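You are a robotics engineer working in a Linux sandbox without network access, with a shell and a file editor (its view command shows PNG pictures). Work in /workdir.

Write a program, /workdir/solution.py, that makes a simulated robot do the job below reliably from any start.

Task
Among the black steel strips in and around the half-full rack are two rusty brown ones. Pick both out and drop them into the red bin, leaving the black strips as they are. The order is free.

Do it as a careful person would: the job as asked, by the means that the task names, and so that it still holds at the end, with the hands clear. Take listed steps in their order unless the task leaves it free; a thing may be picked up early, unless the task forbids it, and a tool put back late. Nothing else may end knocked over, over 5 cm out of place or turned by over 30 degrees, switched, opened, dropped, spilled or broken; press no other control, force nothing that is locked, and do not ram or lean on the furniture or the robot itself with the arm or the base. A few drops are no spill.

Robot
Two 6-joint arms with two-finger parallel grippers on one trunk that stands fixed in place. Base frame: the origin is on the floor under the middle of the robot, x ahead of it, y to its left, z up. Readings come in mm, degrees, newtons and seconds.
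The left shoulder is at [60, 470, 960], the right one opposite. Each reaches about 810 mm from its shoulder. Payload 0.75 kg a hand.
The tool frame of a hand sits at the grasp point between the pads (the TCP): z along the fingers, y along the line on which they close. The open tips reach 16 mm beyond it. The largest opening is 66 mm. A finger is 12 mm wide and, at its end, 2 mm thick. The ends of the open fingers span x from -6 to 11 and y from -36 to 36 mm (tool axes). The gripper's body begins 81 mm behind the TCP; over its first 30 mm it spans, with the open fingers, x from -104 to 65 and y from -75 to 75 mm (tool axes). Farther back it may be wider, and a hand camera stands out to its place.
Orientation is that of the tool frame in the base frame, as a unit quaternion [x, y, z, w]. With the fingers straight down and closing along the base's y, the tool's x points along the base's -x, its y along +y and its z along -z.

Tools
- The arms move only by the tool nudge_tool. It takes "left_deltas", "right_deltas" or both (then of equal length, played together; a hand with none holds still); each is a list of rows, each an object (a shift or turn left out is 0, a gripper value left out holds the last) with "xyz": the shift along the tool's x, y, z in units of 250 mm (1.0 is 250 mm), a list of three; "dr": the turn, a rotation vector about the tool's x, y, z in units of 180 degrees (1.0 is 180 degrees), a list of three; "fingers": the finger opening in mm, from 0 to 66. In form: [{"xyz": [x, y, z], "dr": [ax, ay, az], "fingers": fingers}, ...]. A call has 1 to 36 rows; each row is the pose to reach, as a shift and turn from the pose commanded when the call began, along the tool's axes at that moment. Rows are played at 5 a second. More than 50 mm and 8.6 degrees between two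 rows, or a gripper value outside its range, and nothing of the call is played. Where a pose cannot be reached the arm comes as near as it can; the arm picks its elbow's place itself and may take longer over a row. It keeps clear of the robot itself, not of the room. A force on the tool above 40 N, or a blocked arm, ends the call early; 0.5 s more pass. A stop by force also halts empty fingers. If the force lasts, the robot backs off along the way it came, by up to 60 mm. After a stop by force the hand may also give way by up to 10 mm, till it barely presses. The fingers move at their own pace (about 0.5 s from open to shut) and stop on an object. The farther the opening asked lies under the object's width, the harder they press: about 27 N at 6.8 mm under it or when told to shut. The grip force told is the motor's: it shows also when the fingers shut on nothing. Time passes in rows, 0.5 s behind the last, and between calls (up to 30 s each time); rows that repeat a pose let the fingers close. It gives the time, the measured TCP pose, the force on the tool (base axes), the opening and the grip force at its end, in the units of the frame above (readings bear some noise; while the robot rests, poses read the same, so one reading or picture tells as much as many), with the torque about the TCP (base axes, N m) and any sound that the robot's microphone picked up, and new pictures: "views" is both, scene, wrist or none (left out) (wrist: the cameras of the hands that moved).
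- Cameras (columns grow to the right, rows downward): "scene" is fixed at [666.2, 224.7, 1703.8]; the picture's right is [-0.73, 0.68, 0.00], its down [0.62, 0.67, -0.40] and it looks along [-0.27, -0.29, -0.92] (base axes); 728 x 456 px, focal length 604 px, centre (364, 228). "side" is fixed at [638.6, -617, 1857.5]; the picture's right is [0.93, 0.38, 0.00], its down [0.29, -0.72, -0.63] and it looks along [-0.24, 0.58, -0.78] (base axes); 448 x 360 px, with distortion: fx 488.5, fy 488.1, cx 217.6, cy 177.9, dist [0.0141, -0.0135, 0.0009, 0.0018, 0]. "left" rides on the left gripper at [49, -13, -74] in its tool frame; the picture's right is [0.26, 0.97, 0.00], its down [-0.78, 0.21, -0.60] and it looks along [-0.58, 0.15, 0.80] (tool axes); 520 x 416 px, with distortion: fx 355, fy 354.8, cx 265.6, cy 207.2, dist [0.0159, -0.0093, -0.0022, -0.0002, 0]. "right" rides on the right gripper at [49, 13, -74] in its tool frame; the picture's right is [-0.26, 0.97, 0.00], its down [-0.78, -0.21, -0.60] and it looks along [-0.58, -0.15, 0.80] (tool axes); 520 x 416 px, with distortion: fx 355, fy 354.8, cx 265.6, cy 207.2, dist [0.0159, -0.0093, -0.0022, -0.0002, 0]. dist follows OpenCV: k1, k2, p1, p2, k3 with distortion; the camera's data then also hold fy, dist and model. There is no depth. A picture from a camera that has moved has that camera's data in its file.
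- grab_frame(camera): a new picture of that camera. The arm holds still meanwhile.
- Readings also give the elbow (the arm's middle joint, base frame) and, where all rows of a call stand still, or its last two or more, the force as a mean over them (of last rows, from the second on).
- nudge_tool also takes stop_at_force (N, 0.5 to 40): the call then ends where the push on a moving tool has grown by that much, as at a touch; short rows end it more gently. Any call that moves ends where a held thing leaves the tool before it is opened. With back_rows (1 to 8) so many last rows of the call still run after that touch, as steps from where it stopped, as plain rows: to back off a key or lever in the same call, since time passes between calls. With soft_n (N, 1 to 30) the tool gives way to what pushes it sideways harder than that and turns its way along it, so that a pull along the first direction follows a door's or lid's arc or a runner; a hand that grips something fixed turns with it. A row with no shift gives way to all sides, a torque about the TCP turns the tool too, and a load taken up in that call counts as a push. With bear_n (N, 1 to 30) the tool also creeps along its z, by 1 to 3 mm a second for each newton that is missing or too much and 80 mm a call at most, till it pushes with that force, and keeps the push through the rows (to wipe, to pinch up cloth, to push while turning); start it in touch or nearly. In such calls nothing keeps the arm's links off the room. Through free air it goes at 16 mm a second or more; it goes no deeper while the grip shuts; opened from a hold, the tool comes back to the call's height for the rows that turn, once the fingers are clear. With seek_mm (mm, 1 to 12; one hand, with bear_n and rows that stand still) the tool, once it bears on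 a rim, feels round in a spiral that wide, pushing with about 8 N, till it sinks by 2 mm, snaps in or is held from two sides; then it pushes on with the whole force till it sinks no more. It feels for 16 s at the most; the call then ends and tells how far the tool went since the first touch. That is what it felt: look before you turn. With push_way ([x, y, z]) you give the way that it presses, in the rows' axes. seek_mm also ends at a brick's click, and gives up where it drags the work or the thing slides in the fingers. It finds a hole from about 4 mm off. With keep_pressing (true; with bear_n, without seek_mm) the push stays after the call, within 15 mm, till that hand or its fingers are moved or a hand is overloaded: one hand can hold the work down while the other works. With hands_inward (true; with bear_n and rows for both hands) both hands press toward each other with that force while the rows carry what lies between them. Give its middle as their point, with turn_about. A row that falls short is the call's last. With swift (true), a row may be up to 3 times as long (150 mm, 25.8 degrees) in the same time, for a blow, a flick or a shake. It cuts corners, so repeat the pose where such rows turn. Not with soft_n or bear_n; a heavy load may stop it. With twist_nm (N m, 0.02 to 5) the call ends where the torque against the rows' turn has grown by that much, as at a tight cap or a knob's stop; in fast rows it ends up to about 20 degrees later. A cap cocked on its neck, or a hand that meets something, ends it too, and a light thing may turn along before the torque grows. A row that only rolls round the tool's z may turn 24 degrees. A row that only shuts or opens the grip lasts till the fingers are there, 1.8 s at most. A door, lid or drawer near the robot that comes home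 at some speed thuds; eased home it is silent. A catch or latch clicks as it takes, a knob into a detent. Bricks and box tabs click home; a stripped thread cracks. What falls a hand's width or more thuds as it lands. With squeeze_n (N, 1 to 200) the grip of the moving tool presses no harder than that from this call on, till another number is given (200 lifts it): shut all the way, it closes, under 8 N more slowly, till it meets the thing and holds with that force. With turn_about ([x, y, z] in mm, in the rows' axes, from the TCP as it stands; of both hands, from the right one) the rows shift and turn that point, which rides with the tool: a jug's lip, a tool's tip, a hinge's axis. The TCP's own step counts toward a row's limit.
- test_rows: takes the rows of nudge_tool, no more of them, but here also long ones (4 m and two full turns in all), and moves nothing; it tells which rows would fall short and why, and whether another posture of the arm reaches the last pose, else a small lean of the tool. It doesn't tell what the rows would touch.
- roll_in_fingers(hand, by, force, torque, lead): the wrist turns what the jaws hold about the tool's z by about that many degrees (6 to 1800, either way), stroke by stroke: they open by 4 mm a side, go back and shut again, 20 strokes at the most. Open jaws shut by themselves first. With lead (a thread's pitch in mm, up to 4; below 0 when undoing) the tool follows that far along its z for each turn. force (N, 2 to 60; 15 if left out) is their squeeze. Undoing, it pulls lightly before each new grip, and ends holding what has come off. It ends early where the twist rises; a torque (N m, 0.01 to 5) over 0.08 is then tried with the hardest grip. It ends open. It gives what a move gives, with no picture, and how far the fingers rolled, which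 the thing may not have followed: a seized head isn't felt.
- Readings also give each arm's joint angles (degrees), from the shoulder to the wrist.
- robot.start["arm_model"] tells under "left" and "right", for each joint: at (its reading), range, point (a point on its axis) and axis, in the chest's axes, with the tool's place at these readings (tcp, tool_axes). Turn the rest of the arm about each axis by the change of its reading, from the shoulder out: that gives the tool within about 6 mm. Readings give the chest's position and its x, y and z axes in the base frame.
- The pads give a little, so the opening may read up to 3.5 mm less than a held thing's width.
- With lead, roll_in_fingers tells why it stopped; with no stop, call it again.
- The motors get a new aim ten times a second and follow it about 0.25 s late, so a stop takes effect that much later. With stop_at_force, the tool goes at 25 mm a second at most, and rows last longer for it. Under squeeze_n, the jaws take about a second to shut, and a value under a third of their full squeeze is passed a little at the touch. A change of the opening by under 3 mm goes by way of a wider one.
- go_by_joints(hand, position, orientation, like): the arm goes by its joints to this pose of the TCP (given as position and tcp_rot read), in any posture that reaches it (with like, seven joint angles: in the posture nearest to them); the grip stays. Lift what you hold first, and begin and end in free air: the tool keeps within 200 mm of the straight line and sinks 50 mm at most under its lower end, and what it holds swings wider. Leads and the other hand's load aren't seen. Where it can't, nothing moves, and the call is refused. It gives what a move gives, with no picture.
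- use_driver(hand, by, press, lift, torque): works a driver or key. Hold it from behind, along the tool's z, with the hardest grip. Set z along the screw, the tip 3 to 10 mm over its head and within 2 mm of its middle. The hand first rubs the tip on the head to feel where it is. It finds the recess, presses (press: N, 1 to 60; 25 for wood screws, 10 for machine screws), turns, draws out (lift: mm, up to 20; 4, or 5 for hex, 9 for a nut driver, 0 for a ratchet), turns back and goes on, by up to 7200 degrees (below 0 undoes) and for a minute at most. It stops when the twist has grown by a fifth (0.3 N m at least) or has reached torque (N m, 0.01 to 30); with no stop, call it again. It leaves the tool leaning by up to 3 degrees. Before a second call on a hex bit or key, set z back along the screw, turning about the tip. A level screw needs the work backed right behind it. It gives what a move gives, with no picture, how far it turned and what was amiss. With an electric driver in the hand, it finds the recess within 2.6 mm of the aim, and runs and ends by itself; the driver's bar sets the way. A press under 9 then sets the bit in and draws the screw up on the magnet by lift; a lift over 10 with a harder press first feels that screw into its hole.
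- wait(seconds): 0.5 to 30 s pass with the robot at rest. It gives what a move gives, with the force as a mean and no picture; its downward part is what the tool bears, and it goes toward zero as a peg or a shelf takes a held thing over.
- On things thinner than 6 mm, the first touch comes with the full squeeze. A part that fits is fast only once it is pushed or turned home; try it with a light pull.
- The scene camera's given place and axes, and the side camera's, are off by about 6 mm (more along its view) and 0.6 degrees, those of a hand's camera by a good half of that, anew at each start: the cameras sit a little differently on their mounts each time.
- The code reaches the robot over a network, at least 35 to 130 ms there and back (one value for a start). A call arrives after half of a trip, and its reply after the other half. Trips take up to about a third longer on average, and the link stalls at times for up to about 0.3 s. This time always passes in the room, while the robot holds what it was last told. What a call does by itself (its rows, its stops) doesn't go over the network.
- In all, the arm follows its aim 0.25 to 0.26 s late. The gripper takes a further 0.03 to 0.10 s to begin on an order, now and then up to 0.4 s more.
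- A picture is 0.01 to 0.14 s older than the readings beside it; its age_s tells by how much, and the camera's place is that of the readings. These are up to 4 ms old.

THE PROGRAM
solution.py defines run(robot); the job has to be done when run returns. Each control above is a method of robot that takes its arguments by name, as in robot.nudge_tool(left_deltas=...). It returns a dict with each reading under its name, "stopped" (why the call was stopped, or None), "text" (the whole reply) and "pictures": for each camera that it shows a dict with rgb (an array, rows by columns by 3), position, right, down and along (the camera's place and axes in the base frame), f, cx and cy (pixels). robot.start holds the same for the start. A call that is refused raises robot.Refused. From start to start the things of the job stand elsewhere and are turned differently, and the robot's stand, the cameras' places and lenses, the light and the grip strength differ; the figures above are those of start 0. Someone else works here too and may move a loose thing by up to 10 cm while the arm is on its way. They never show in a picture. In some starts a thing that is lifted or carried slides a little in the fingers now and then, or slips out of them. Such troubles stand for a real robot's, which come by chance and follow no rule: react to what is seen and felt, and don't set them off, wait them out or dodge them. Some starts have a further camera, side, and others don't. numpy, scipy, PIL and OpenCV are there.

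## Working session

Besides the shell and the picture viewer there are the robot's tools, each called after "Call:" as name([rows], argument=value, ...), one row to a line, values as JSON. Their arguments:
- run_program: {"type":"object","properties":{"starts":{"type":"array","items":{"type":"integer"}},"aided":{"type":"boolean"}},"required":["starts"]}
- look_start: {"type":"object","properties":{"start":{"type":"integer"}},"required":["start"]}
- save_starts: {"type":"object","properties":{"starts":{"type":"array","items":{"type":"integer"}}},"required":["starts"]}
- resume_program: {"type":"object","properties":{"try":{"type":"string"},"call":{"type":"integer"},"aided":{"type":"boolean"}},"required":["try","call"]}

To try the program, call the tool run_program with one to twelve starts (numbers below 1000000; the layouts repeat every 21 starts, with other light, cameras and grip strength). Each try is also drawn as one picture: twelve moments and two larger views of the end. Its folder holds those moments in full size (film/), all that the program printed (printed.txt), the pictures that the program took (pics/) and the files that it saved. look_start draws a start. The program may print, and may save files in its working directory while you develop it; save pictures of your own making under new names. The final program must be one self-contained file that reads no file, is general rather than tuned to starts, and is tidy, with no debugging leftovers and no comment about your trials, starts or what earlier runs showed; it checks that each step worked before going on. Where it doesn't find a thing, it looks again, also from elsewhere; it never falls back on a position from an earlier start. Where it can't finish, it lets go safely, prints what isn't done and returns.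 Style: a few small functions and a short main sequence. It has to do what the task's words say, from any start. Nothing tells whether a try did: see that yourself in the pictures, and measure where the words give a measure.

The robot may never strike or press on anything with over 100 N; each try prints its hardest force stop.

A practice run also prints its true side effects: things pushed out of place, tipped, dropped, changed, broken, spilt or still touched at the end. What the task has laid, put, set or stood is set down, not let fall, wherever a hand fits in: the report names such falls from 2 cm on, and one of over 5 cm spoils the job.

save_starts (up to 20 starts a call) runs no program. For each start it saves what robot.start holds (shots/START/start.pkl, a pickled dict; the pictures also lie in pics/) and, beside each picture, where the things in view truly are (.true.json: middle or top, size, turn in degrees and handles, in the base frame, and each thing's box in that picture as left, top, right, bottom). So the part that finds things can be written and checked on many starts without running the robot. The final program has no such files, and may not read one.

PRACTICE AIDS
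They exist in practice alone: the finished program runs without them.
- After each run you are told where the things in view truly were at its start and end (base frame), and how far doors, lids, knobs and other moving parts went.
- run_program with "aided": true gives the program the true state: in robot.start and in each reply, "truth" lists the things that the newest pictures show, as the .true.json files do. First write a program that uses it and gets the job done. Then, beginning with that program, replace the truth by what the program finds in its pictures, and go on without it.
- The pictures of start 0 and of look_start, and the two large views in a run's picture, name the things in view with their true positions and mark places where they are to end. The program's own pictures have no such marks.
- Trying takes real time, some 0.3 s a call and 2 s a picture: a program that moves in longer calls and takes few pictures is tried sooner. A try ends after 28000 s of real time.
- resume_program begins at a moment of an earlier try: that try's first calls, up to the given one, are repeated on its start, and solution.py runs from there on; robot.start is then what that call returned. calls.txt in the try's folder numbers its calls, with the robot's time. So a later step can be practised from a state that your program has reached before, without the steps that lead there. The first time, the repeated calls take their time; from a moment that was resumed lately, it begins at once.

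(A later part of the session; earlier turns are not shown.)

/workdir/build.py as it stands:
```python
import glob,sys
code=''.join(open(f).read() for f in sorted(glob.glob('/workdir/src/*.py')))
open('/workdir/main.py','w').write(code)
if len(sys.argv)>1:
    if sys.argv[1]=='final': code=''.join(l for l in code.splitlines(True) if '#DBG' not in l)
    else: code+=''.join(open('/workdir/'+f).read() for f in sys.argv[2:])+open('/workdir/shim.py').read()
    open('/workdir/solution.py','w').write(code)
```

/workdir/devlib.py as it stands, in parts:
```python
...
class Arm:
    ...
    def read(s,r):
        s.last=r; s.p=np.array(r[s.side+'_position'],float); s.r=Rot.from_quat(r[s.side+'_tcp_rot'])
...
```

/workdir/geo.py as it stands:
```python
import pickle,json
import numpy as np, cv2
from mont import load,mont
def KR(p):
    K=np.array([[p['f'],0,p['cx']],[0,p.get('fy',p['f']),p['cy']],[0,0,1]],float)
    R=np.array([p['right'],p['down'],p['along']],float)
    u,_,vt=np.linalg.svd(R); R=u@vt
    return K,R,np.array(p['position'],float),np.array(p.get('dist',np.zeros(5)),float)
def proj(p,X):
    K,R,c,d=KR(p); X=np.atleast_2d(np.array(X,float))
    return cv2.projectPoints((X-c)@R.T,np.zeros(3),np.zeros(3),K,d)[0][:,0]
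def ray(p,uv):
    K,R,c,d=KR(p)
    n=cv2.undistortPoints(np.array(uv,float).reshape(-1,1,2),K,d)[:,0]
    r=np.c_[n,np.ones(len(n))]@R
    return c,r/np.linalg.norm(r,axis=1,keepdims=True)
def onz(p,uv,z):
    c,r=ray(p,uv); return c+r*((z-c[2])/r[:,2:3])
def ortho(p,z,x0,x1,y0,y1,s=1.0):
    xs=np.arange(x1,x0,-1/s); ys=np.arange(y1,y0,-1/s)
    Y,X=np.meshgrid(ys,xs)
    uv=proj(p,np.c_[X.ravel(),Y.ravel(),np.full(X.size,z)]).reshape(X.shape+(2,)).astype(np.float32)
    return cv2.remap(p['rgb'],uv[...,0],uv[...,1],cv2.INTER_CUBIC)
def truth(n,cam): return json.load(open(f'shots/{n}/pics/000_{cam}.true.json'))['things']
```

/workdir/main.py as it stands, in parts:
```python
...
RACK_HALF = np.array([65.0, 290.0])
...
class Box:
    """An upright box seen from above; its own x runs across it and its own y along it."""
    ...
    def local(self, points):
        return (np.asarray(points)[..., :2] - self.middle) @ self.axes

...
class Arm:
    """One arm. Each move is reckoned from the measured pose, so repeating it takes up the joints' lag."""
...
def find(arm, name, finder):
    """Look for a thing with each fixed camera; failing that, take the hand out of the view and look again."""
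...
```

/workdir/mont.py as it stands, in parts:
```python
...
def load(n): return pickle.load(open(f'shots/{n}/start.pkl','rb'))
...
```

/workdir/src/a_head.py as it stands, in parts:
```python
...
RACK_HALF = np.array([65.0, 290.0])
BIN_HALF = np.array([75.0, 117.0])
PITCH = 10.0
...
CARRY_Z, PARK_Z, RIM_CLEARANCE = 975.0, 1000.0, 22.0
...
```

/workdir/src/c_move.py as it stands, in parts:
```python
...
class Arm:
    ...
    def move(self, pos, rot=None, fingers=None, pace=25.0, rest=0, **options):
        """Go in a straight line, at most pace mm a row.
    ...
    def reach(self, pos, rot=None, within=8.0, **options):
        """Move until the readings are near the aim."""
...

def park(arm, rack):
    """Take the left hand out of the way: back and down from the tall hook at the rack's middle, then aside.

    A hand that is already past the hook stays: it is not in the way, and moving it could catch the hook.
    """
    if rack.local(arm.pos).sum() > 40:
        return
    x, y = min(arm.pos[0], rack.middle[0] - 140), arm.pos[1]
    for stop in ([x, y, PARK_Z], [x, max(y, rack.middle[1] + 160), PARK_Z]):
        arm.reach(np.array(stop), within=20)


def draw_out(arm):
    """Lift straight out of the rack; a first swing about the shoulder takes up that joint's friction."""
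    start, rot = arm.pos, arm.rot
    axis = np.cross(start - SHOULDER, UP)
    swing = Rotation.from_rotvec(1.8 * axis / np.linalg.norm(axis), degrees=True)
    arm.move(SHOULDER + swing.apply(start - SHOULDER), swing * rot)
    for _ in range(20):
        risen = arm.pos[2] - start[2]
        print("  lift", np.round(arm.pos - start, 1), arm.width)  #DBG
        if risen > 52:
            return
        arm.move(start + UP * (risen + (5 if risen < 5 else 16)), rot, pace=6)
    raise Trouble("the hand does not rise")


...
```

View /workdir/runs/025_start135/pics/000_side.png

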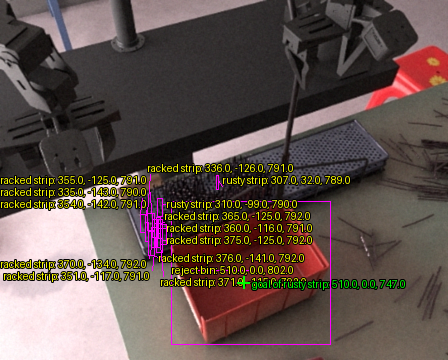

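View /workdir/runs/025_start135/pics/000_scene.png

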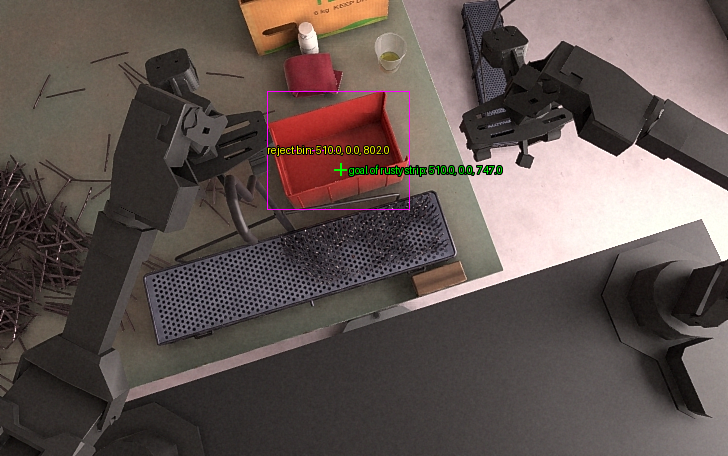

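View /workdir/runs/025_start135/pics/000_left.png

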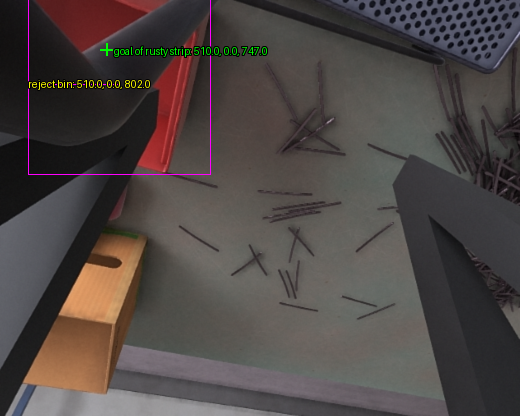

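```bash
cd /workdir && cat > t_z.py <<'E'
import cv2,numpy as np,sys,os
ims=[]
for n in (135,107,113,149):
    row=[]
    for cam,box in (('side',(220,0,448,200)),('scene',(60,20,330,270)),('left',(0,0,520,416))):
        p=f'shots/{n}/pics/000_{cam}.png'
        if os.path.exists(p):
            im=cv2.imread(p); im=im[box[1]:box[3],box[0]:box[2]]
            im=(255*(im/255.)**0.6).astype(np.uint8)
            im=cv2.resize(im,(456,400),interpolation=cv2.INTER_CUBIC)
        else: im=np.zeros((400,456,3),np.uint8)
        cv2.putText(im,str(n),(5,20),0,0.7,(0,255,255),2)
        row.append(im)
    ims.append(np.hstack(row))
cv2.imwrite('/tmp/o.png',np.vstack(ims))
E
python3 t_z.py; cat t_starts.py; cat t_park.py | head -50
```

```text
import pickle,glob,json,numpy as np
from main import *
S={}
def things(s):
    out=[]
    for f in glob.glob('shots/%s/pics/*.true.json'%s):
        j=json.load(open(f)); out+= j if isinstance(j,list) else j.get('things',[])
    return out
lay={}
for f in glob.glob('shots/*/start.pkl'):
    n=int(f.split('/')[1]); S[n]=pickle.load(open(f,'rb'))
    r=list({tuple(t['centre']) for t in things(n) if 'rusty' in t['name']})
    b=[t for t in things(n) if 'bin' in t['name']]
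    if len(r)==2: B=max(r,key=lambda c:c[1]); lay[n%21]=(round((B[0]-310)/50)*50+324,round((B[1]-32)/50)*50+131,b[0]['centre'][0],b[0]['centre'][1],b[0]['yaw']) if b else lay.get(n%21)
lay.setdefault(3,(324,131,518,-32,-7))

for d in glob.glob('runs/0*_start*/log.pkl'):
    n=int(d.split('start')[1].split('/')[0])
    if n not in S: S[n]=pickle.load(open(d,'rb'))[0][1]
out={}
for n,s in S.items():
    rack=find_rack(View(s['pictures']['scene']))
    out[n]=dict(start=s,true=lay[n%21],est=None if rack is None else (*rack.middle,rack.yaw))
pickle.dump(out,open('/tmp/S.pkl','wb'))
from main import *
import main
from geo import load,truth
class Fake(Arm):
    def reach(s,pos,*a,**k): s.path.append(pos)
for n in list(range(19))+[20,21,22,40,61]:
    s=load(n); T=truth(n,'scene')+truth(n,'right')+truth(n,'left')
    B=np.array(min([t['centre'] for t in T if t['name']=='rusty strip'],key=lambda c:c[1]))
    class R: start=s
    a=Fake(R,'left'); a.path=[]; park(a,find_rack(View(s['pictures']['scene'])))
    hook=hook_points(Box(B[0]+5,B[1]+230,0,RACK_HALF))
    hull=np.array([(0,0,0),(0,75,-100),(0,-75,-100),(-60,0,-120),(-125,20,-100),(-125,-20,-100),(-125,20,-140),(-125,-20,-140),(60,0,-90),(0,0,-160),(0,0,-220)])
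    path=np.vstack([np.linspace(p,q,30) for p,q in zip([a.pos]+a.path,a.path)])
    d=np.linalg.norm((path[:,None]+a.rot.apply(hull))[:,:,None]-hook,axis=3).min((1,2))
    print(n,len(a.path),'start %.0f min %.0f'%(d[0],d.min()),end=' | ')
```

View /tmp/o.png

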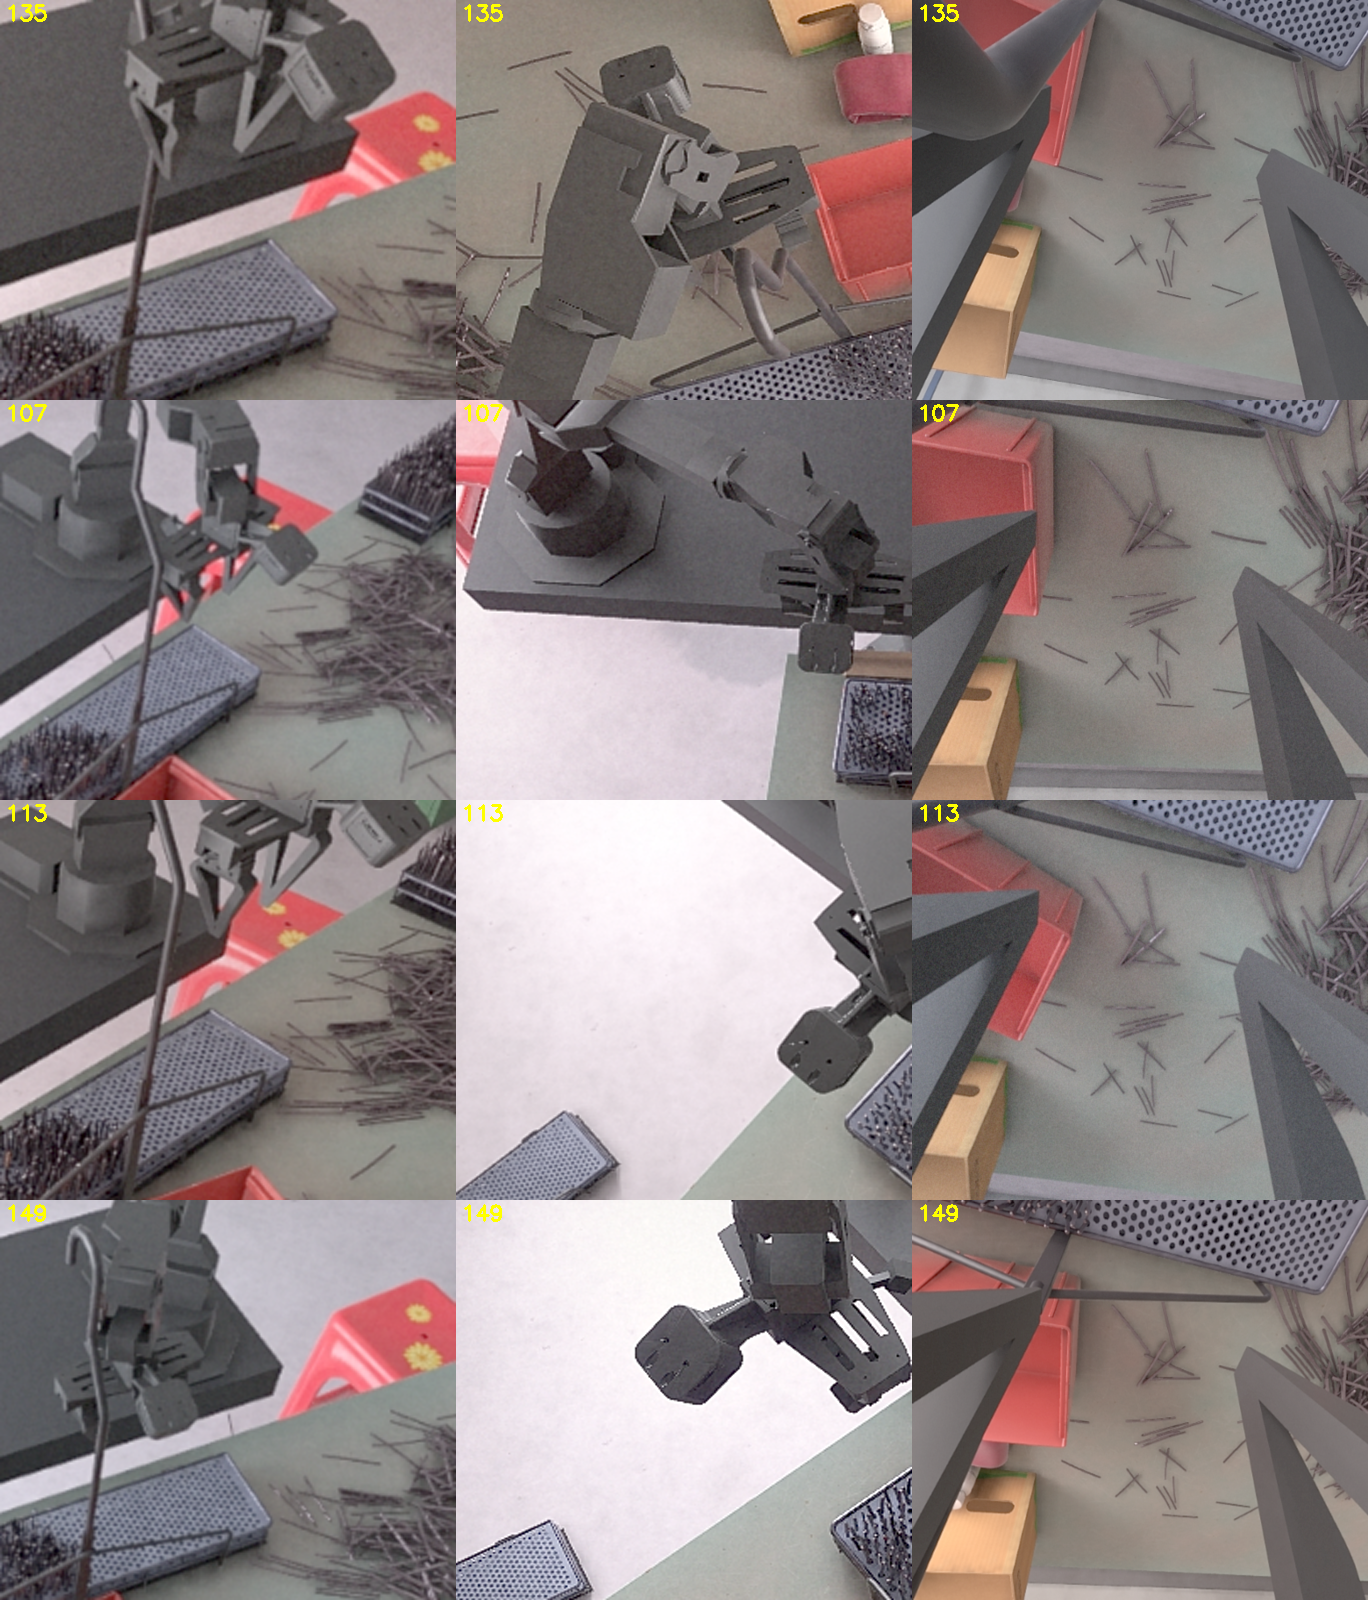

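```bash
cd /workdir && python3 t_starts.py && cat > t_starts4.py <<'E'
import pickle,numpy as np,cv2
from main import *
S=pickle.load(open('/tmp/S.pkl','rb'))
class R: pass
rows=[]
for n,x in sorted(S.items()):
    r=R(); r.start=s=x['start']; a=Arm(r,'left'); rack=Box(*x['est'],RACK_HALF); e=rack.local(a.pos)
    tq=(a.pos[:2]-x['true'][:2])
    hook=np.interp(a.pos[2]+95,[1140,1205],[78,33])
    rows.append((tq[1],'%3d pos %s true rel %s est %s sum %4d hook %d dx true %d est %d elbow %d yaw %d'%(n,a.pos.round(),tq.round(),e.round(),e.sum(),hook,tq[0]-hook,e[0]-hook,s['left_joint angles'][3],rack.yaw)))
for _,l in sorted(rows)[-38:]: print(l)
print(len(rows))
E
python3 t_starts4.py
```

```text
 12 pos [ 252.  144. 1094.] true rel [-122.  -37.] est [-123.  -51.] sum -174 hook 44 dx true -166 est -167 elbow 77 yaw 0
 25 pos [ 251.  144. 1124.] true rel [-73. -37.] est [-67. -49.] sum -116 hook 33 dx true -106 est -99 elbow 69 yaw -3
108 pos [ 272.   95. 1120.] true rel [-52. -36.] est [-53. -35.] sum  -87 hook 33 dx true -84 est -85 elbow 54 yaw 0
143 pos [ 251.  146. 1051.] true rel [-73. -35.] est [-59. -49.] sum -108 hook 73 dx true -146 est -132 elbow 87 yaw 0
 33 pos [ 250.  146. 1106.] true rel [-124.  -34.] est [-125.  -34.] sum -158 hook 35 dx true -159 est -160 elbow 76 yaw 0
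 44 pos [ 248.  147. 1096.] true rel [-76. -34.] est [-87. -28.] sum -115 hook 42 dx true -118 est -129 elbow 78 yaw 0
116 pos [ 213.  197. 1157.] true rel [-111.  -34.] est [-127.  -38.] sum -165 hook 33 dx true -143 est -159 elbow 77 yaw 0
  8 pos [ 246.  147. 1146.] true rel [-78. -34.] est [-59. -63.] sum -121 hook 33 dx true -110 est -91 elbow 66 yaw 0
  0 pos [ 247.  148. 1129.] true rel [-127.  -33.] est [-113.  -52.] sum -164 hook 33 dx true -159 est -145 elbow 71 yaw 0
 40 pos [ 273.   99. 1126.] true rel [-101.  -32.] est [-102.  -51.] sum -153 hook 33 dx true -134 est -135 elbow 53 yaw 0
134 pos [ 247.  153. 1052.] true rel [-77. -28.] est [-68. -27.] sum  -94 hook 72 dx true -149 est -140 elbow 89 yaw 0
 41 pos [ 269.  108. 1097.] true rel [-105.  -23.] est [-106.  -42.] sum -148 hook 41 dx true -146 est -147 elbow 65 yaw 0
 42 pos [ 242.  159. 1120.] true rel [-132.  -22.] est [-128.  -21.] sum -148 hook 33 dx true -164 est -160 elbow 76 yaw 0
145 pos [ 266.  118. 1077.] true rel [-108.  -13.] est [-109.  -47.] sum -156 hook 55 dx true -164 est -165 elbow 73 yaw 0
 34 pos [ 401.  163. 1109.] true rel [77. 32.] est [76. 13.] sum   88 hook 33 dx true 43 est 42 elbow 45 yaw 0
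135 pos [ 398.  164. 1119.] true rel [74. 33.] est [68. 24.] sum   92 hook 33 dx true 41 est 35 elbow 46 yaw 0
 16 pos [ 456.  168. 1052.] true rel [132.  37.] est [136.  28.] sum  163 hook 73 dx true 58 est 62 elbow 45 yaw 0
129 pos [ 452.  172. 1050.] true rel [128.  41.] est [142.  37.] sum  178 hook 74 dx true 52 est 66 elbow 48 yaw 0
  9 pos [ 453.  172. 1050.] true rel [129.  41.] est [128.  27.] sum  154 hook 74 dx true 54 est 53 elbow 48 yaw 0
121 pos [ 450.  176. 1050.] true rel [126.  45.] est [130.  41.] sum  171 hook 74 dx true 51 est 55 elbow 50 yaw 0
 45 pos [ 449.  177. 1050.] true rel [125.  46.] est [134.  32.] sum  166 hook 74 dx true 50 est 59 elbow 51 yaw 0
158 pos [ 312.  278. 1096.] true rel [-12.  47.] est [-13.  48.] sum   35 hook 42 dx true -54 est -55 elbow 91 yaw 0
  3 pos [ 448.  179. 1050.] true rel [124.  48.] est [113.  59.] sum  172 hook 74 dx true 49 est 38 elbow 52 yaw 0
114 pos [ 448.  181. 1050.] true rel [124.  50.] est [143.  21.] sum  163 hook 74 dx true 49 est 68 elbow 52 yaw 0
 21 pos [ 348.  231. 1052.] true rel [-26.  50.] est [-26.  46.] sum   19 hook 73 dx true -98 est -99 elbow 87 yaw 0
149 pos [ 345.  236. 1052.] true rel [21. 55.] est [20. 36.] sum   56 hook 73 dx true -51 est -52 elbow 88 yaw 0
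132 pos [ 460.  288. 1050.] true rel [136.  57.] est [140.  73.] sum  213 hook 74 dx true 61 est 65 elbow 69 yaw 0
130 pos [ 440.  242. 1074.] true rel [116.  62.] est [125.  52.] sum  177 hook 57 dx true 58 est 67 elbow 62 yaw 0
139 pos [ 441.  197. 1050.] true rel [117.  66.] est [121.  27.] sum  147 hook 74 dx true 42 est 46 elbow 59 yaw 0
118 pos [ 437.  206. 1072.] true rel [113.  75.] est [107.  66.] sum  172 hook 59 dx true 53 est 47 elbow 57 yaw 0
  7 pos [ 440.  313. 1051.] true rel [116.  82.] est [130.  63.] sum  192 hook 73 dx true 41 est 55 elbow 78 yaw 0
107 pos [ 404.  267. 1051.] true rel [80. 86.] est [114.  93.] sum  206 hook 73 dx true 6 est 40 elbow 81 yaw -3
113 pos [ 399.  270. 1085.] true rel [75. 90.] est [ 79. 106.] sum  184 hook 50 dx true 24 est 28 elbow 76 yaw 0
 38 pos [ 398.  273. 1107.] true rel [74. 92.] est [73. 92.] sum  165 hook 35 dx true 38 est 37 elbow 71 yaw -3
128 pos [ 465.  294. 1051.] true rel [141. 113.] est [145. 119.] sum  263 hook 73 dx true 66 est 70 elbow 69 yaw 0
153 pos [ 418.  346. 1093.] true rel [ 94. 116.] est [108.  96.] sum  205 hook 44 dx true 49 est 63 elbow 78 yaw 0
 32 pos [ 436.  393. 1051.] true rel [112. 162.] est [126. 128.] sum  254 hook 73 dx true 38 est 52 elbow 85 yaw 0
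142 pos [ 396.  469. 1073.] true rel [ 72. 338.] est [ 66. 324.] sum  390 hook 58 dx true 13 est 7 elbow 92 yaw 0
105
```

```bash
cd /workdir && cp -r src src_024 && python3 - <<'E'
import re
p='src/c_move.py'; s=open(p).read()
a=s.index('def park(arm, rack):'); b=s.index('def draw_out(arm):')
s=s[:a]+'''def park(arm, rack):
    """Take the left hand out of the way, round the tall hook at the rack's middle."""
    across, along = rack.local(arm.pos)
    back, aside = min(arm.pos[0], rack.middle[0] - 140), max(arm.pos[1], rack.middle[1] + 170)
    beyond_hook, left_of_hook = across > np.interp(arm.pos[2], *HOOK), across + along > 40
    if beyond_hook:
        arm.move(arm.pos + [45, 12, 0], pace=10, rest=2)
    corner = [arm.pos[0], aside, arm.pos[2]] if left_of_hook else [back, arm.pos[1], PARK_Z]
    for stop in (corner, [back, aside, PARK_Z]):
        arm.reach(np.array(stop), within=20)
        print("park", np.round(arm.pos), np.round(stop), beyond_hook, left_of_hook, arm.stopped)  #DBG


'''+s[b:]
open(p,'w').write(s)
p='src/a_head.py'; s=open(p).read()
s=s.replace('''BIN_HALF =''','''HOOK = ([1045.0, 1110.0], [78.0, 33.0])  # by a hand's height, how far across the rack the hook meets its body
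BIN_HALF =''',1)
open(p,'w').write(s)
E
cat shim.py; cat > t_parkonly.py <<'E'

def run(robot):
    arm = Arm(robot, "right")
    park(Arm(robot, "left"), find(arm, "rack", find_rack))
    robot.grab_frame(camera="scene")
E
python3 build.py dev t_parkonly.py
```

```text
_run = run
def run(robot):
    import pickle, inspect, builtins
    LOG=[('start',robot.start)]; out=open('debug.txt','w'); real=builtins.print
    class Spy:
        start=robot.start; Refused=robot.Refused
        def __getattr__(s,name):
            f=getattr(robot,name)
            def g(*a,**k):
                r=f(*a,**k)
                tag=[x.function for x in inspect.stack()[1:7] if x.function not in ('move','reach','look','grip','travel','look_at','find','run','<module>','scene','_run_code','_run_module_as_main')]
                r=dict(r); r['call']=(name,k); LOG.append((tag[0] if tag else name,r))
                if r.get('stopped') or 'heard' in r.get('text',''): real('  [%d %s] stopped=%s %s'%(len(LOG)-1,LOG[-1][0],r.get('stopped'),[l for l in r['text'].split('\n') if 'heard' in l]),file=out)
                return r
            return g
    def p(*a,**k): real('[%d]'%(len(LOG)-1),*a,file=out)
    globals()['print']=p
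    try: _run(Spy())
    finally:
        pickle.dump(LOG,open('log.pkl','wb')); out.close()
```

Call:
run_program(starts=[135,34,107,149,16,45])

```text
start 135: the program ran to its end; ended at 7 s after 5 calls; force stops 0; side effects: none; picture: runs/026_start135/film.png
truly, at the start (base frame, mm): rusty strip middle [307.0, 32.0, 789.0], turned 147.0 degrees; reject bin middle [510.0, 0.0, 802.0], turned 0.0 degrees; rusty strip middle [310.0, -99.0, 790.0], turned 178.0 degrees; racked strip middle [365.0, -141.0, 792.0], turned 134.0 degrees; racked strip middle [376.0, -141.0, 792.0], turned 138.0 degrees; racked strip middle [354.0, -142.0, 791.0], turned 143.0 degrees; racked strip middle [335.0, -143.0, 790.0], turned 177.0 degrees; racked strip middle [370.0, -134.0, 792.0], turned 179.0 degrees; racked strip middle [361.0, -133.0, 791.0], turned 140.0 degrees; racked strip middle [365.0, -125.0, 792.0], turned 153.0 degrees; racked strip middle [375.0, -125.0, 792.0], turned 179.0 degrees; racked strip middle [355.0, -125.0, 791.0], turned 157.0 degrees; racked strip middle [336.0, -126.0, 791.0], turned -141.0 degrees; racked strip middle [360.0, -116.0, 791.0], turned 147.0 degrees; racked strip middle [351.0, -117.0, 791.0], turned 179.0 degrees; racked strip middle [371.0, -115.0, 792.0], turned -178.0 degrees
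truly, at the end (base frame, mm): rusty strip middle [309.0, 31.0, 787.0], turned 123.0 degrees; reject bin middle [510.0, 0.0, 802.0], turned 0.0 degrees; rusty strip middle [312.0, -99.0, 788.0], turned 177.0 degrees; racked strip middle [357.0, -143.0, 788.0], turned 122.0 degrees; racked strip middle [338.0, -143.0, 788.0], turned 164.0 degrees; racked strip middle [368.0, -141.0, 788.0], turned 94.0 degrees; racked strip middle [378.0, -141.0, 788.0], turned 111.0 degrees; racked strip middle [363.0, -133.0, 788.0], turned 118.0 degrees; racked strip middle [372.0, -134.0, 787.0], turned 12.0 degrees; racked strip middle [358.0, -126.0, 787.0], turned 96.0 degrees; racked strip middle [368.0, -126.0, 788.0], turned 100.0 degrees; racked strip middle [338.0, -126.0, 788.0], turned -119.0 degrees; racked strip middle [377.0, -125.0, 787.0], turned 1.0 degrees; racked strip middle [362.0, -117.0, 788.0], turned 136.0 degrees; racked strip middle [352.0, -117.0, 787.0], turned 97.0 degrees; racked strip middle [373.0, -115.0, 787.0], turned -134.0 degrees

start 34: the program ran to its end; ended at 7 s after 5 calls; force stops 0; side effects: none; picture: runs/026_start34/film.png
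truly, at the start (base frame, mm): rusty strip middle [309.0, 31.0, 788.0], turned 112.0 degrees; reject bin middle [527.0, 32.0, 802.0], turned -6.0 degrees; rusty strip middle [314.0, -100.0, 788.0], turned 179.0 degrees; racked strip middle [317.0, -142.0, 787.0], turned 15.0 degrees; racked strip middle [309.0, -142.0, 787.0], turned 152.0 degrees; racked strip middle [327.0, -141.0, 787.0], turned -168.0 degrees; racked strip middle [338.0, -143.0, 788.0], turned 162.0 degrees; racked strip middle [298.0, -141.0, 788.0], turned 109.0 degrees; racked strip middle [324.0, -133.0, 788.0], turned -165.0 degrees; racked strip middle [312.0, -132.0, 787.0], turned -31.0 degrees; racked strip middle [332.0, -134.0, 787.0], turned -178.0 degrees; racked strip middle [302.0, -133.0, 787.0], turned -154.0 degrees; racked strip middle [347.0, -142.0, 788.0], turned 14.0 degrees; racked strip middle [288.0, -143.0, 788.0], turned -80.0 degrees; racked strip middle [342.0, -134.0, 787.0], turned 11.0 degrees; racked strip middle [329.0, -125.0, 788.0], turned 158.0 degrees
truly, at the end (base frame, mm): rusty strip middle [309.0, 31.0, 788.0], turned 119.0 degrees; reject bin middle [527.0, 32.0, 802.0], turned -6.0 degrees; rusty strip middle [312.0, -100.0, 788.0], turned -179.0 degrees; racked strip middle [317.0, -142.0, 787.0], turned -26.0 degrees; racked strip middle [309.0, -142.0, 787.0], turned 95.0 degrees; racked strip middle [327.0, -141.0, 787.0], turned -20.0 degrees; racked strip middle [336.0, -143.0, 788.0], turned 180.0 degrees; racked strip middle [298.0, -142.0, 788.0], turned 95.0 degrees; racked strip middle [324.0, -133.0, 787.0], turned -33.0 degrees; racked strip middle [312.0, -132.0, 787.0], turned -24.0 degrees; racked strip middle [332.0, -134.0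, 787.0], turned -27.0 degrees; racked strip middle [302.0, -133.0, 787.0], turned -25.0 degrees; racked strip middle [347.0, -142.0, 787.0], turned -28.0 degrees; racked strip middle [342.0, -133.0, 787.0], turned 81.0 degrees; racked strip middle [287.0, -141.0, 788.0], turned -129.0 degrees; racked strip middle [292.0, -134.0, 788.0], turned 150.0 degrees

start 107: the program ran to its end; ended at 7 s after 5 calls; force stops 0; side effects: none; picture: runs/026_start107/film.png
truly, at the start (base frame, mm): rusty strip middle [310.0, 81.0, 788.0], turned 72.0 degrees; reject bin middle [523.0, 86.0, 802.0], turned 2.0 degrees; rusty strip middle [314.0, -49.0, 788.0], turned 131.0 degrees; racked strip middle [279.0, -75.0, 788.0], turned -34.0 degrees; racked strip middle [282.0, -66.0, 787.0], turned 32.0 degrees; racked strip middle [287.0, -75.0, 788.0], turned 22.0 degrees; racked strip middle [294.0, -67.0, 788.0], turned -79.0 degrees; racked strip middle [272.0, -66.0, 788.0], turned -166.0 degrees; racked strip middle [284.0, -83.0, 788.0], turned 162.0 degrees; racked strip middle [279.0, -57.0, 788.0], turned -38.0 degrees; racked strip middle [298.0, -75.0, 788.0], turned -125.0 degrees; racked strip middle [274.0, -83.0, 788.0], turned 153.0 degrees; racked strip middle [293.0, -84.0, 787.0], turned 91.0 degrees; racked strip middle [283.0, -49.0, 788.0], turned 33.0 degrees; racked strip middle [278.0, -92.0, 788.0], turned 40.0 degrees; racked strip middle [288.0, -93.0, 788.0], turned -79.0 degrees
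truly, at the end (base frame, mm): rusty strip middle [310.0, 81.0, 788.0], turned 75.0 degrees; reject bin middle [523.0, 86.0, 802.0], turned 2.0 degrees; rusty strip middle [314.0, -49.0, 788.0], turned 132.0 degrees; racked strip middle [279.0, -75.0, 788.0], turned -34.0 degrees; racked strip middle [282.0, -66.0, 787.0], turned 32.0 degrees; racked strip middle [287.0, -75.0, 788.0], turned 22.0 degrees; racked strip middle [272.0, -66.0, 788.0], turned -166.0 degrees; racked strip middle [294.0, -67.0, 788.0], turned -79.0 degrees; racked strip middle [284.0, -83.0, 788.0], turned 161.0 degrees; racked strip middle [279.0, -57.0, 788.0], turned -38.0 degrees; racked strip middle [274.0, -83.0, 788.0], turned 153.0 degrees; racked strip middle [298.0, -75.0, 788.0], turned -125.0 degrees; racked strip middle [293.0, -84.0, 787.0], turned 90.0 degrees; racked strip middle [278.0, -92.0, 788.0], turned 40.0 degrees; racked strip middle [288.0, -93.0, 788.0], turned -79.0 degrees; racked strip middle [283.0, -49.0, 787.0], turned 33.0 degrees

start 149: the program ran to its end; ended at 4 s after 4 calls; force stops 0; side effects: none; picture: runs/026_start149/film.png
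truly, at the start (base frame, mm): reject bin middle [523.0, 86.0, 802.0], turned 2.0 degrees; rusty strip middle [313.0, -48.0, 788.0], turned 127.0 degrees; racked strip middle [329.0, -93.0, 788.0], turned -54.0 degrees; racked strip middle [338.0, -91.0, 788.0], turned 125.0 degrees; racked strip middle [349.0, -92.0, 788.0], turned 13.0 degrees; racked strip middle [319.0, -92.0, 788.0], turned 11.0 degrees; racked strip middle [334.0, -83.0, 788.0], turned 16.0 degrees; racked strip middle [358.0, -91.0, 788.0], turned 73.0 degrees; racked strip middle [344.0, -83.0, 788.0], turned 8.0 degrees; racked strip middle [322.0, -83.0, 788.0], turned -165.0 degrees; racked strip middle [362.0, 203.0, 788.0], turned 23.0 degrees; racked strip middle [354.0, -84.0, 788.0], turned -5.0 degrees; racked strip middle [314.0, -84.0, 788.0], turned -40.0 degrees; racked strip middle [370.0, 203.0, 787.0], turned -33.0 degrees; racked strip middle [368.0, -91.0, 788.0], turned 95.0 degrees; racked strip middle [338.0, -76.0, 788.0], turned -117.0 degrees
truly, at the end (base frame, mm): reject bin middle [523.0, 86.0, 802.0], turned 2.0 degrees; rusty strip middle [313.0, -48.0, 788.0], turned 127.0 degrees; racked strip middle [329.0, -93.0, 788.0], turned -54.0 degrees; racked strip middle [338.0, -91.0, 788.0], turned 125.0 degrees; racked strip middle [349.0, -92.0, 788.0], turned 13.0 degrees; racked strip middle [319.0, -92.0, 788.0], turned 11.0 degrees; racked strip middle [334.0, -83.0, 788.0], turned 16.0 degrees; racked strip middle [358.0, -91.0, 788.0], turned 73.0 degrees; racked strip middle [344.0, -83.0, 788.0], turned 8.0 degrees; racked strip middle [322.0, -83.0, 788.0], turned -165.0 degrees; racked strip middle [354.0, -84.0, 788.0], turned -5.0 degrees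; racked strip middle [314.0, -84.0, 788.0], turned -40.0 degrees; racked strip middle [368.0, -91.0, 788.0], turned 95.0 degrees; racked strip middle [338.0, -76.0, 788.0], turned -117.0 degrees; racked strip middle [327.0, -74.0, 788.0], turned 157.0 degrees; racked strip middle [363.0, -83.0, 788.0], turned 116.0 degrees

start 16: the program ran to its end; ended at 8 s after 5 calls; force stops 0; side effects: none; picture: runs/026_start16/film.png
truly, at the start (base frame, mm): rusty strip middle [310.0, 30.0, 788.0], turned 74.0 degrees; reject bin middle [544.0, -28.0, 802.0], turned 16.0 degrees; rusty strip middle [314.0, -99.0, 788.0], turned 131.0 degrees; racked strip middle [380.0, 99.0, 788.0], turned 80.0 degrees; racked strip middle [370.0, 99.0, 788.0], turned 35.0 degrees; racked strip middle [375.0, 91.0, 788.0], turned 32.0 degrees; racked strip middle [380.0, 82.0, 788.0], turned -162.0 degrees; racked strip middle [360.0, 100.0, 788.0], turned 11.0 degrees; racked strip middle [365.0, 91.0, 788.0], turned 1.0 degrees; racked strip middle [370.0, 82.0, 788.0], turned -110.0 degrees; racked strip middle [376.0, 73.0, 788.0], turned -60.0 degrees; racked strip middle [352.0, 100.0, 788.0], turned -23.0 degrees; racked strip middle [355.0, 91.0, 788.0], turned -114.0 degrees; racked strip middle [380.0, 64.0, 788.0], turned 82.0 degrees; racked strip middle [360.0, 82.0, 788.0], turned -103.0 degrees; racked strip middle [364.0, 74.0, 787.0], turned 27.0 degrees
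truly, at the end (base frame, mm): rusty strip middle [310.0, 30.0, 787.0], turned 77.0 degrees; reject bin middle [544.0, -28.0, 802.0], turned 16.0 degrees; rusty strip middle [314.0, -99.0, 788.0], turned 132.0 degrees; racked strip middle [282.0, -116.0, 787.0], turned 31.0 degrees; racked strip middle [279.0, -125.0, 788.0], turned -34.0 degrees; racked strip middle [287.0, -125.0, 788.0], turned 23.0 degrees; racked strip middle [294.0, -117.0, 788.0], turned -79.0 degrees; racked strip middle [284.0, -133.0, 788.0], turned 162.0 degrees; racked strip middle [298.0, -125.0, 788.0], turned -125.0 degrees; racked strip middle [293.0, -134.0, 787.0], turned 90.0 degrees; racked strip middle [277.0, -142.0, 788.0], turned 38.0 degrees; racked strip middle [288.0, -143.0, 788.0], turned -79.0 degrees; racked strip middle [302.0, -133.0, 788.0], turned -14.0 degrees; racked strip middle [295.0, -80.0, 787.0], turned -147.0 degrees; racked strip middle [289.0, -73.0, 788.0], turned -81.0 degrees; racked strip middle [299.0, -143.0, 787.0], turned 89.0 degrees

start 45: the program ran to its end; ended at 8 s after 5 calls; force stops 0; side effects: none; picture: runs/026_start45/film.png
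truly, at the start (base frame, mm): rusty strip middle [310.0, 32.0, 788.0], turned 67.0 degrees; reject bin middle [518.0, -32.0, 802.0], turned -7.0 degrees; rusty strip middle [313.0, -98.0, 788.0], turned 127.0 degrees; racked strip middle [322.0, -133.0, 788.0], turned -165.0 degrees; racked strip middle [314.0, -134.0, 788.0], turned -40.0 degrees; racked strip middle [319.0, -142.0, 788.0], turned 11.0 degrees; racked strip middle [327.0, -124.0, 788.0], turned 157.0 degrees; racked strip middle [334.0, -133.0, 788.0], turned 16.0 degrees; racked strip middle [329.0, -143.0, 788.0], turned -54.0 degrees; racked strip middle [338.0, -126.0, 788.0], turned -117.0 degrees; racked strip middle [338.0, -141.0, 788.0], turned 125.0 degrees; racked strip middle [307.0, -141.0, 788.0], turned 143.0 degrees; racked strip middle [304.0, -133.0, 788.0], turned -1.0 degrees; racked strip middle [344.0, -133.0, 788.0], turned 8.0 degrees; racked strip middle [343.0, -117.0, 788.0], turned -99.0 degrees; racked strip middle [298.0, -125.0, 788.0], turned -125.0 degrees
truly, at the end (base frame, mm): rusty strip middle [310.0, 32.0, 788.0], turned 67.0 degrees; reject bin middle [518.0, -32.0, 802.0], turned -7.0 degrees; rusty strip middle [313.0, -98.0, 788.0], turned 127.0 degrees; racked strip middle [322.0, -133.0, 788.0], turned -165.0 degrees; racked strip middle [314.0, -134.0, 788.0], turned -40.0 degrees; racked strip middle [327.0, -124.0, 788.0], turned 157.0 degrees; racked strip middle [319.0, -142.0, 788.0], turned 11.0 degrees; racked strip middle [334.0, -133.0, 788.0], turned 16.0 degrees; racked strip middle [329.0, -143.0, 788.0], turned -54.0 degrees; racked strip middle [338.0, -126.0, 788.0], turned -117.0 degrees; racked strip middle [338.0, -141.0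, 788.0], turned 125.0 degrees; racked strip middle [307.0, -141.0, 788.0], turned 143.0 degrees; racked strip middle [304.0, -133.0, 788.0], turned -1.0 degrees; racked strip middle [344.0, -133.0, 788.0], turned 8.0 degrees; racked strip middle [343.0, -117.0, 788.0], turned -99.0 degrees; racked strip middle [298.0, -125.0, 788.0], turned -125.0 degrees
```

```bash
cd /workdir && for n in 135 34 107 149 16 45; do echo $n; cat runs/026_start$n/debug.txt; done; python3 - <<'E'
import pickle,numpy as np
for n in (135,34,16):
    L=pickle.load(open(f'/workdir/runs/026_start{n}/log.pkl','rb'))
    for t,r in L: print(n,t,r.get('time'),r.get('left_position'),r.get('left_ft_force'),r.get('left_joint angles'))
E
```

```text
135
[3] park [ 447.  309. 1110.] [ 442.  310. 1124.] True True None
[4] park [ 191.  310. 1005.] [ 190.  310. 1000.] True True None
34
[3] park [ 447.  318. 1104.] [ 444.  320. 1114.] True True None
[4] park [ 186.  322. 1004.] [ 185.  320. 1000.] True True None
107
[3] park [ 450.  354. 1044.] [ 446.  355. 1056.] True True None
[4] park [ 151.  356. 1002.] [ 150.  355. 1000.] True True None
149
[2] park [ 347.  367. 1048.] [ 345.  370. 1052.] False True None
[3] park [ 188.  372. 1004.] [ 185.  370. 1000.] False True None
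16
[3] park [ 501.  310. 1037.] [ 502.  310. 1047.] True True None
[4] park [ 184.  310. 1006.] [ 180.  310. 1000.] True True None
45
[3] park [ 497.  312. 1042.] [ 492.  315. 1054.] True True None
[4] park [ 175.  315. 1004.] [ 175.  315. 1000.] True True None
135 start 0.0 [398.2, 164.2, 1118.8] [1.2, -0.2, -2.6] [42.4, 23.1, 0.0, 46.2, -0.7, 109.9, 44.5]
135 grab_frame None None None None
135 park 2.4 [441.7, 176.6, 1123.5] [-20.4, 13.3, -13.7] [37.8, 33.6, 0.0, 27.1, -0.6, 118.1, 39.9]
135 park 4.2 [447.1, 308.8, 1109.7] [18.8, -8.3, 9.8] [22.6, 13.9, 0.0, 62.0, 0.0, 104.5, 25.0]
135 park 7.2 [190.8, 309.9, 1005.4] [7.9, -7.0, 4.5] [51.6, -28.6, 0.0, 127.5, -0.8, 80.6, 54.0]
135 grab_frame None None None None
34 start 0.0 [401.0, 162.7, 1109.4] [4.9, -1.3, 1.4] [42.3, 24.5, 0.0, 45.8, -0.6, 110.3, 44.4]
34 grab_frame None None None None
34 park 2.5 [443.8, 174.7, 1113.7] [-24.2, 17.4, -18.2] [37.8, 34.4, 0.0, 27.9, -0.5, 117.7, 39.5]
34 park 4.3 [446.8, 317.8, 1104.0] [21.2, -8.6, 11.4] [21.6, 13.5, 0.0, 63.9, -0.3, 104.1, 23.8]
34 park 7.3 [186.5, 321.5, 1004.1] [8.8, -8.7, 5.4] [50.3, -30.2, 0.0, 128.9, -0.7, 81.9, 52.7]
34 grab_frame None None None None
16 start 0.0 [455.6, 168.0, 1051.8] [-0.6, 1.1, -1.2] [37.4, 31.9, 0.0, 45.0, -0.2, 104.1, 35.8]
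16 grab_frame None None None None
16 park 2.5 [501.8, 178.7, 1046.9] [9.4, -7.2, 2.8] [33.5, 48.1, 0.0, 16.2, -0.2, 116.9, 31.9]
16 park 4.3 [500.6, 309.9, 1037.3] [14.3, -5.8, 2.9] [20.0, 24.8, 0.0, 59.6, -0.1, 98.4, 18.5]
16 park 7.5 [183.8, 310.4, 1006.0] [9.0, -9.7, 2.7] [52.4, -29.0, 0.0, 127.7, -0.3, 81.7, 51.1]
16 grab_frame None None None None
```

View /workdir/runs/026_start34/film.png

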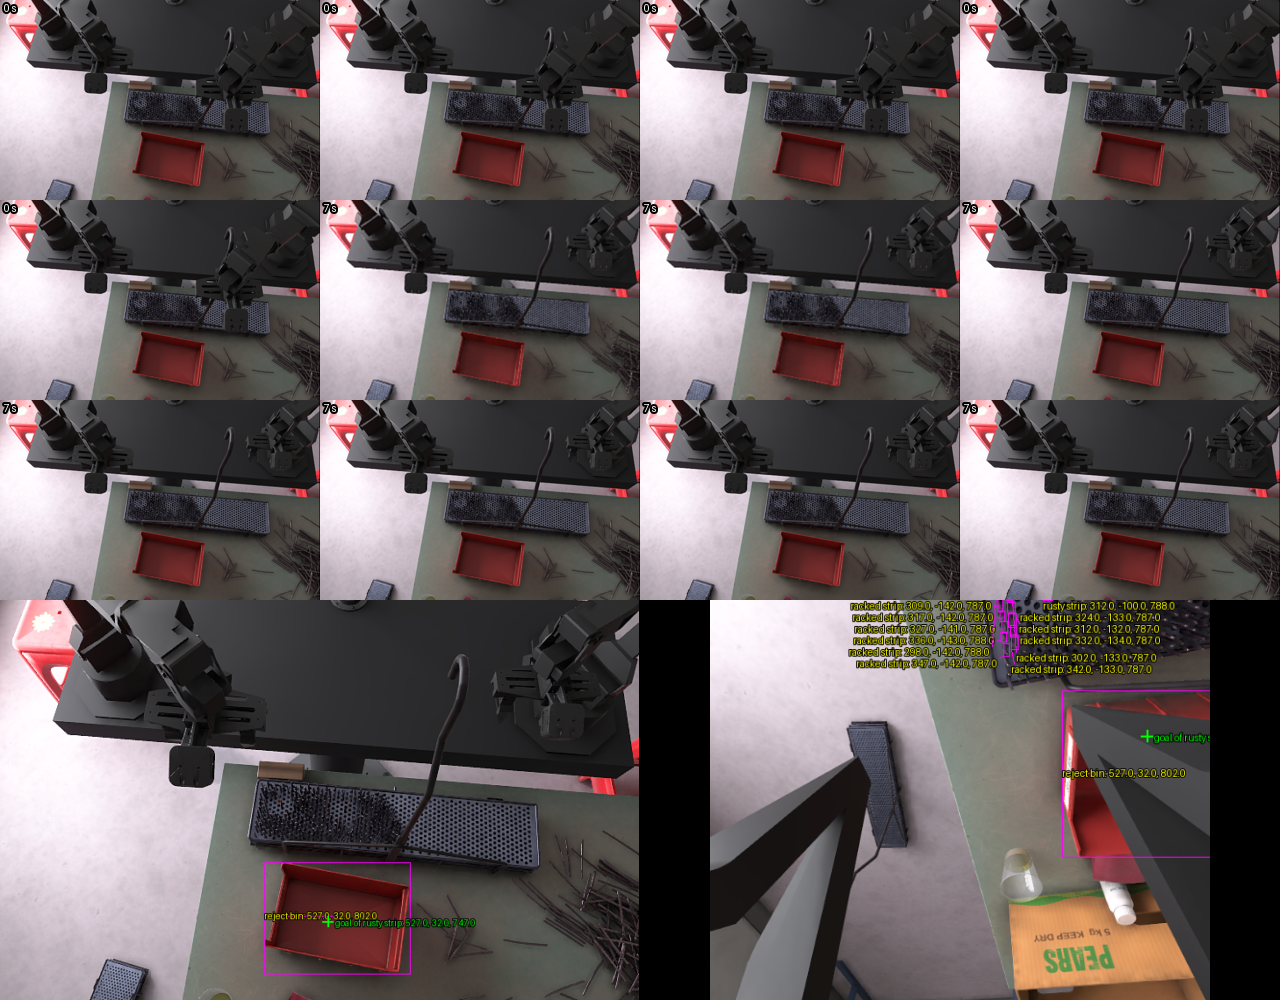

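```bash
cd /workdir && sed -i 's/arm.pos + \[45, 12, 0\]/arm.pos + [38, 18, 0]/' src/c_move.py && python3 build.py dev t_parkonly.py
```

```text
(no output)
```

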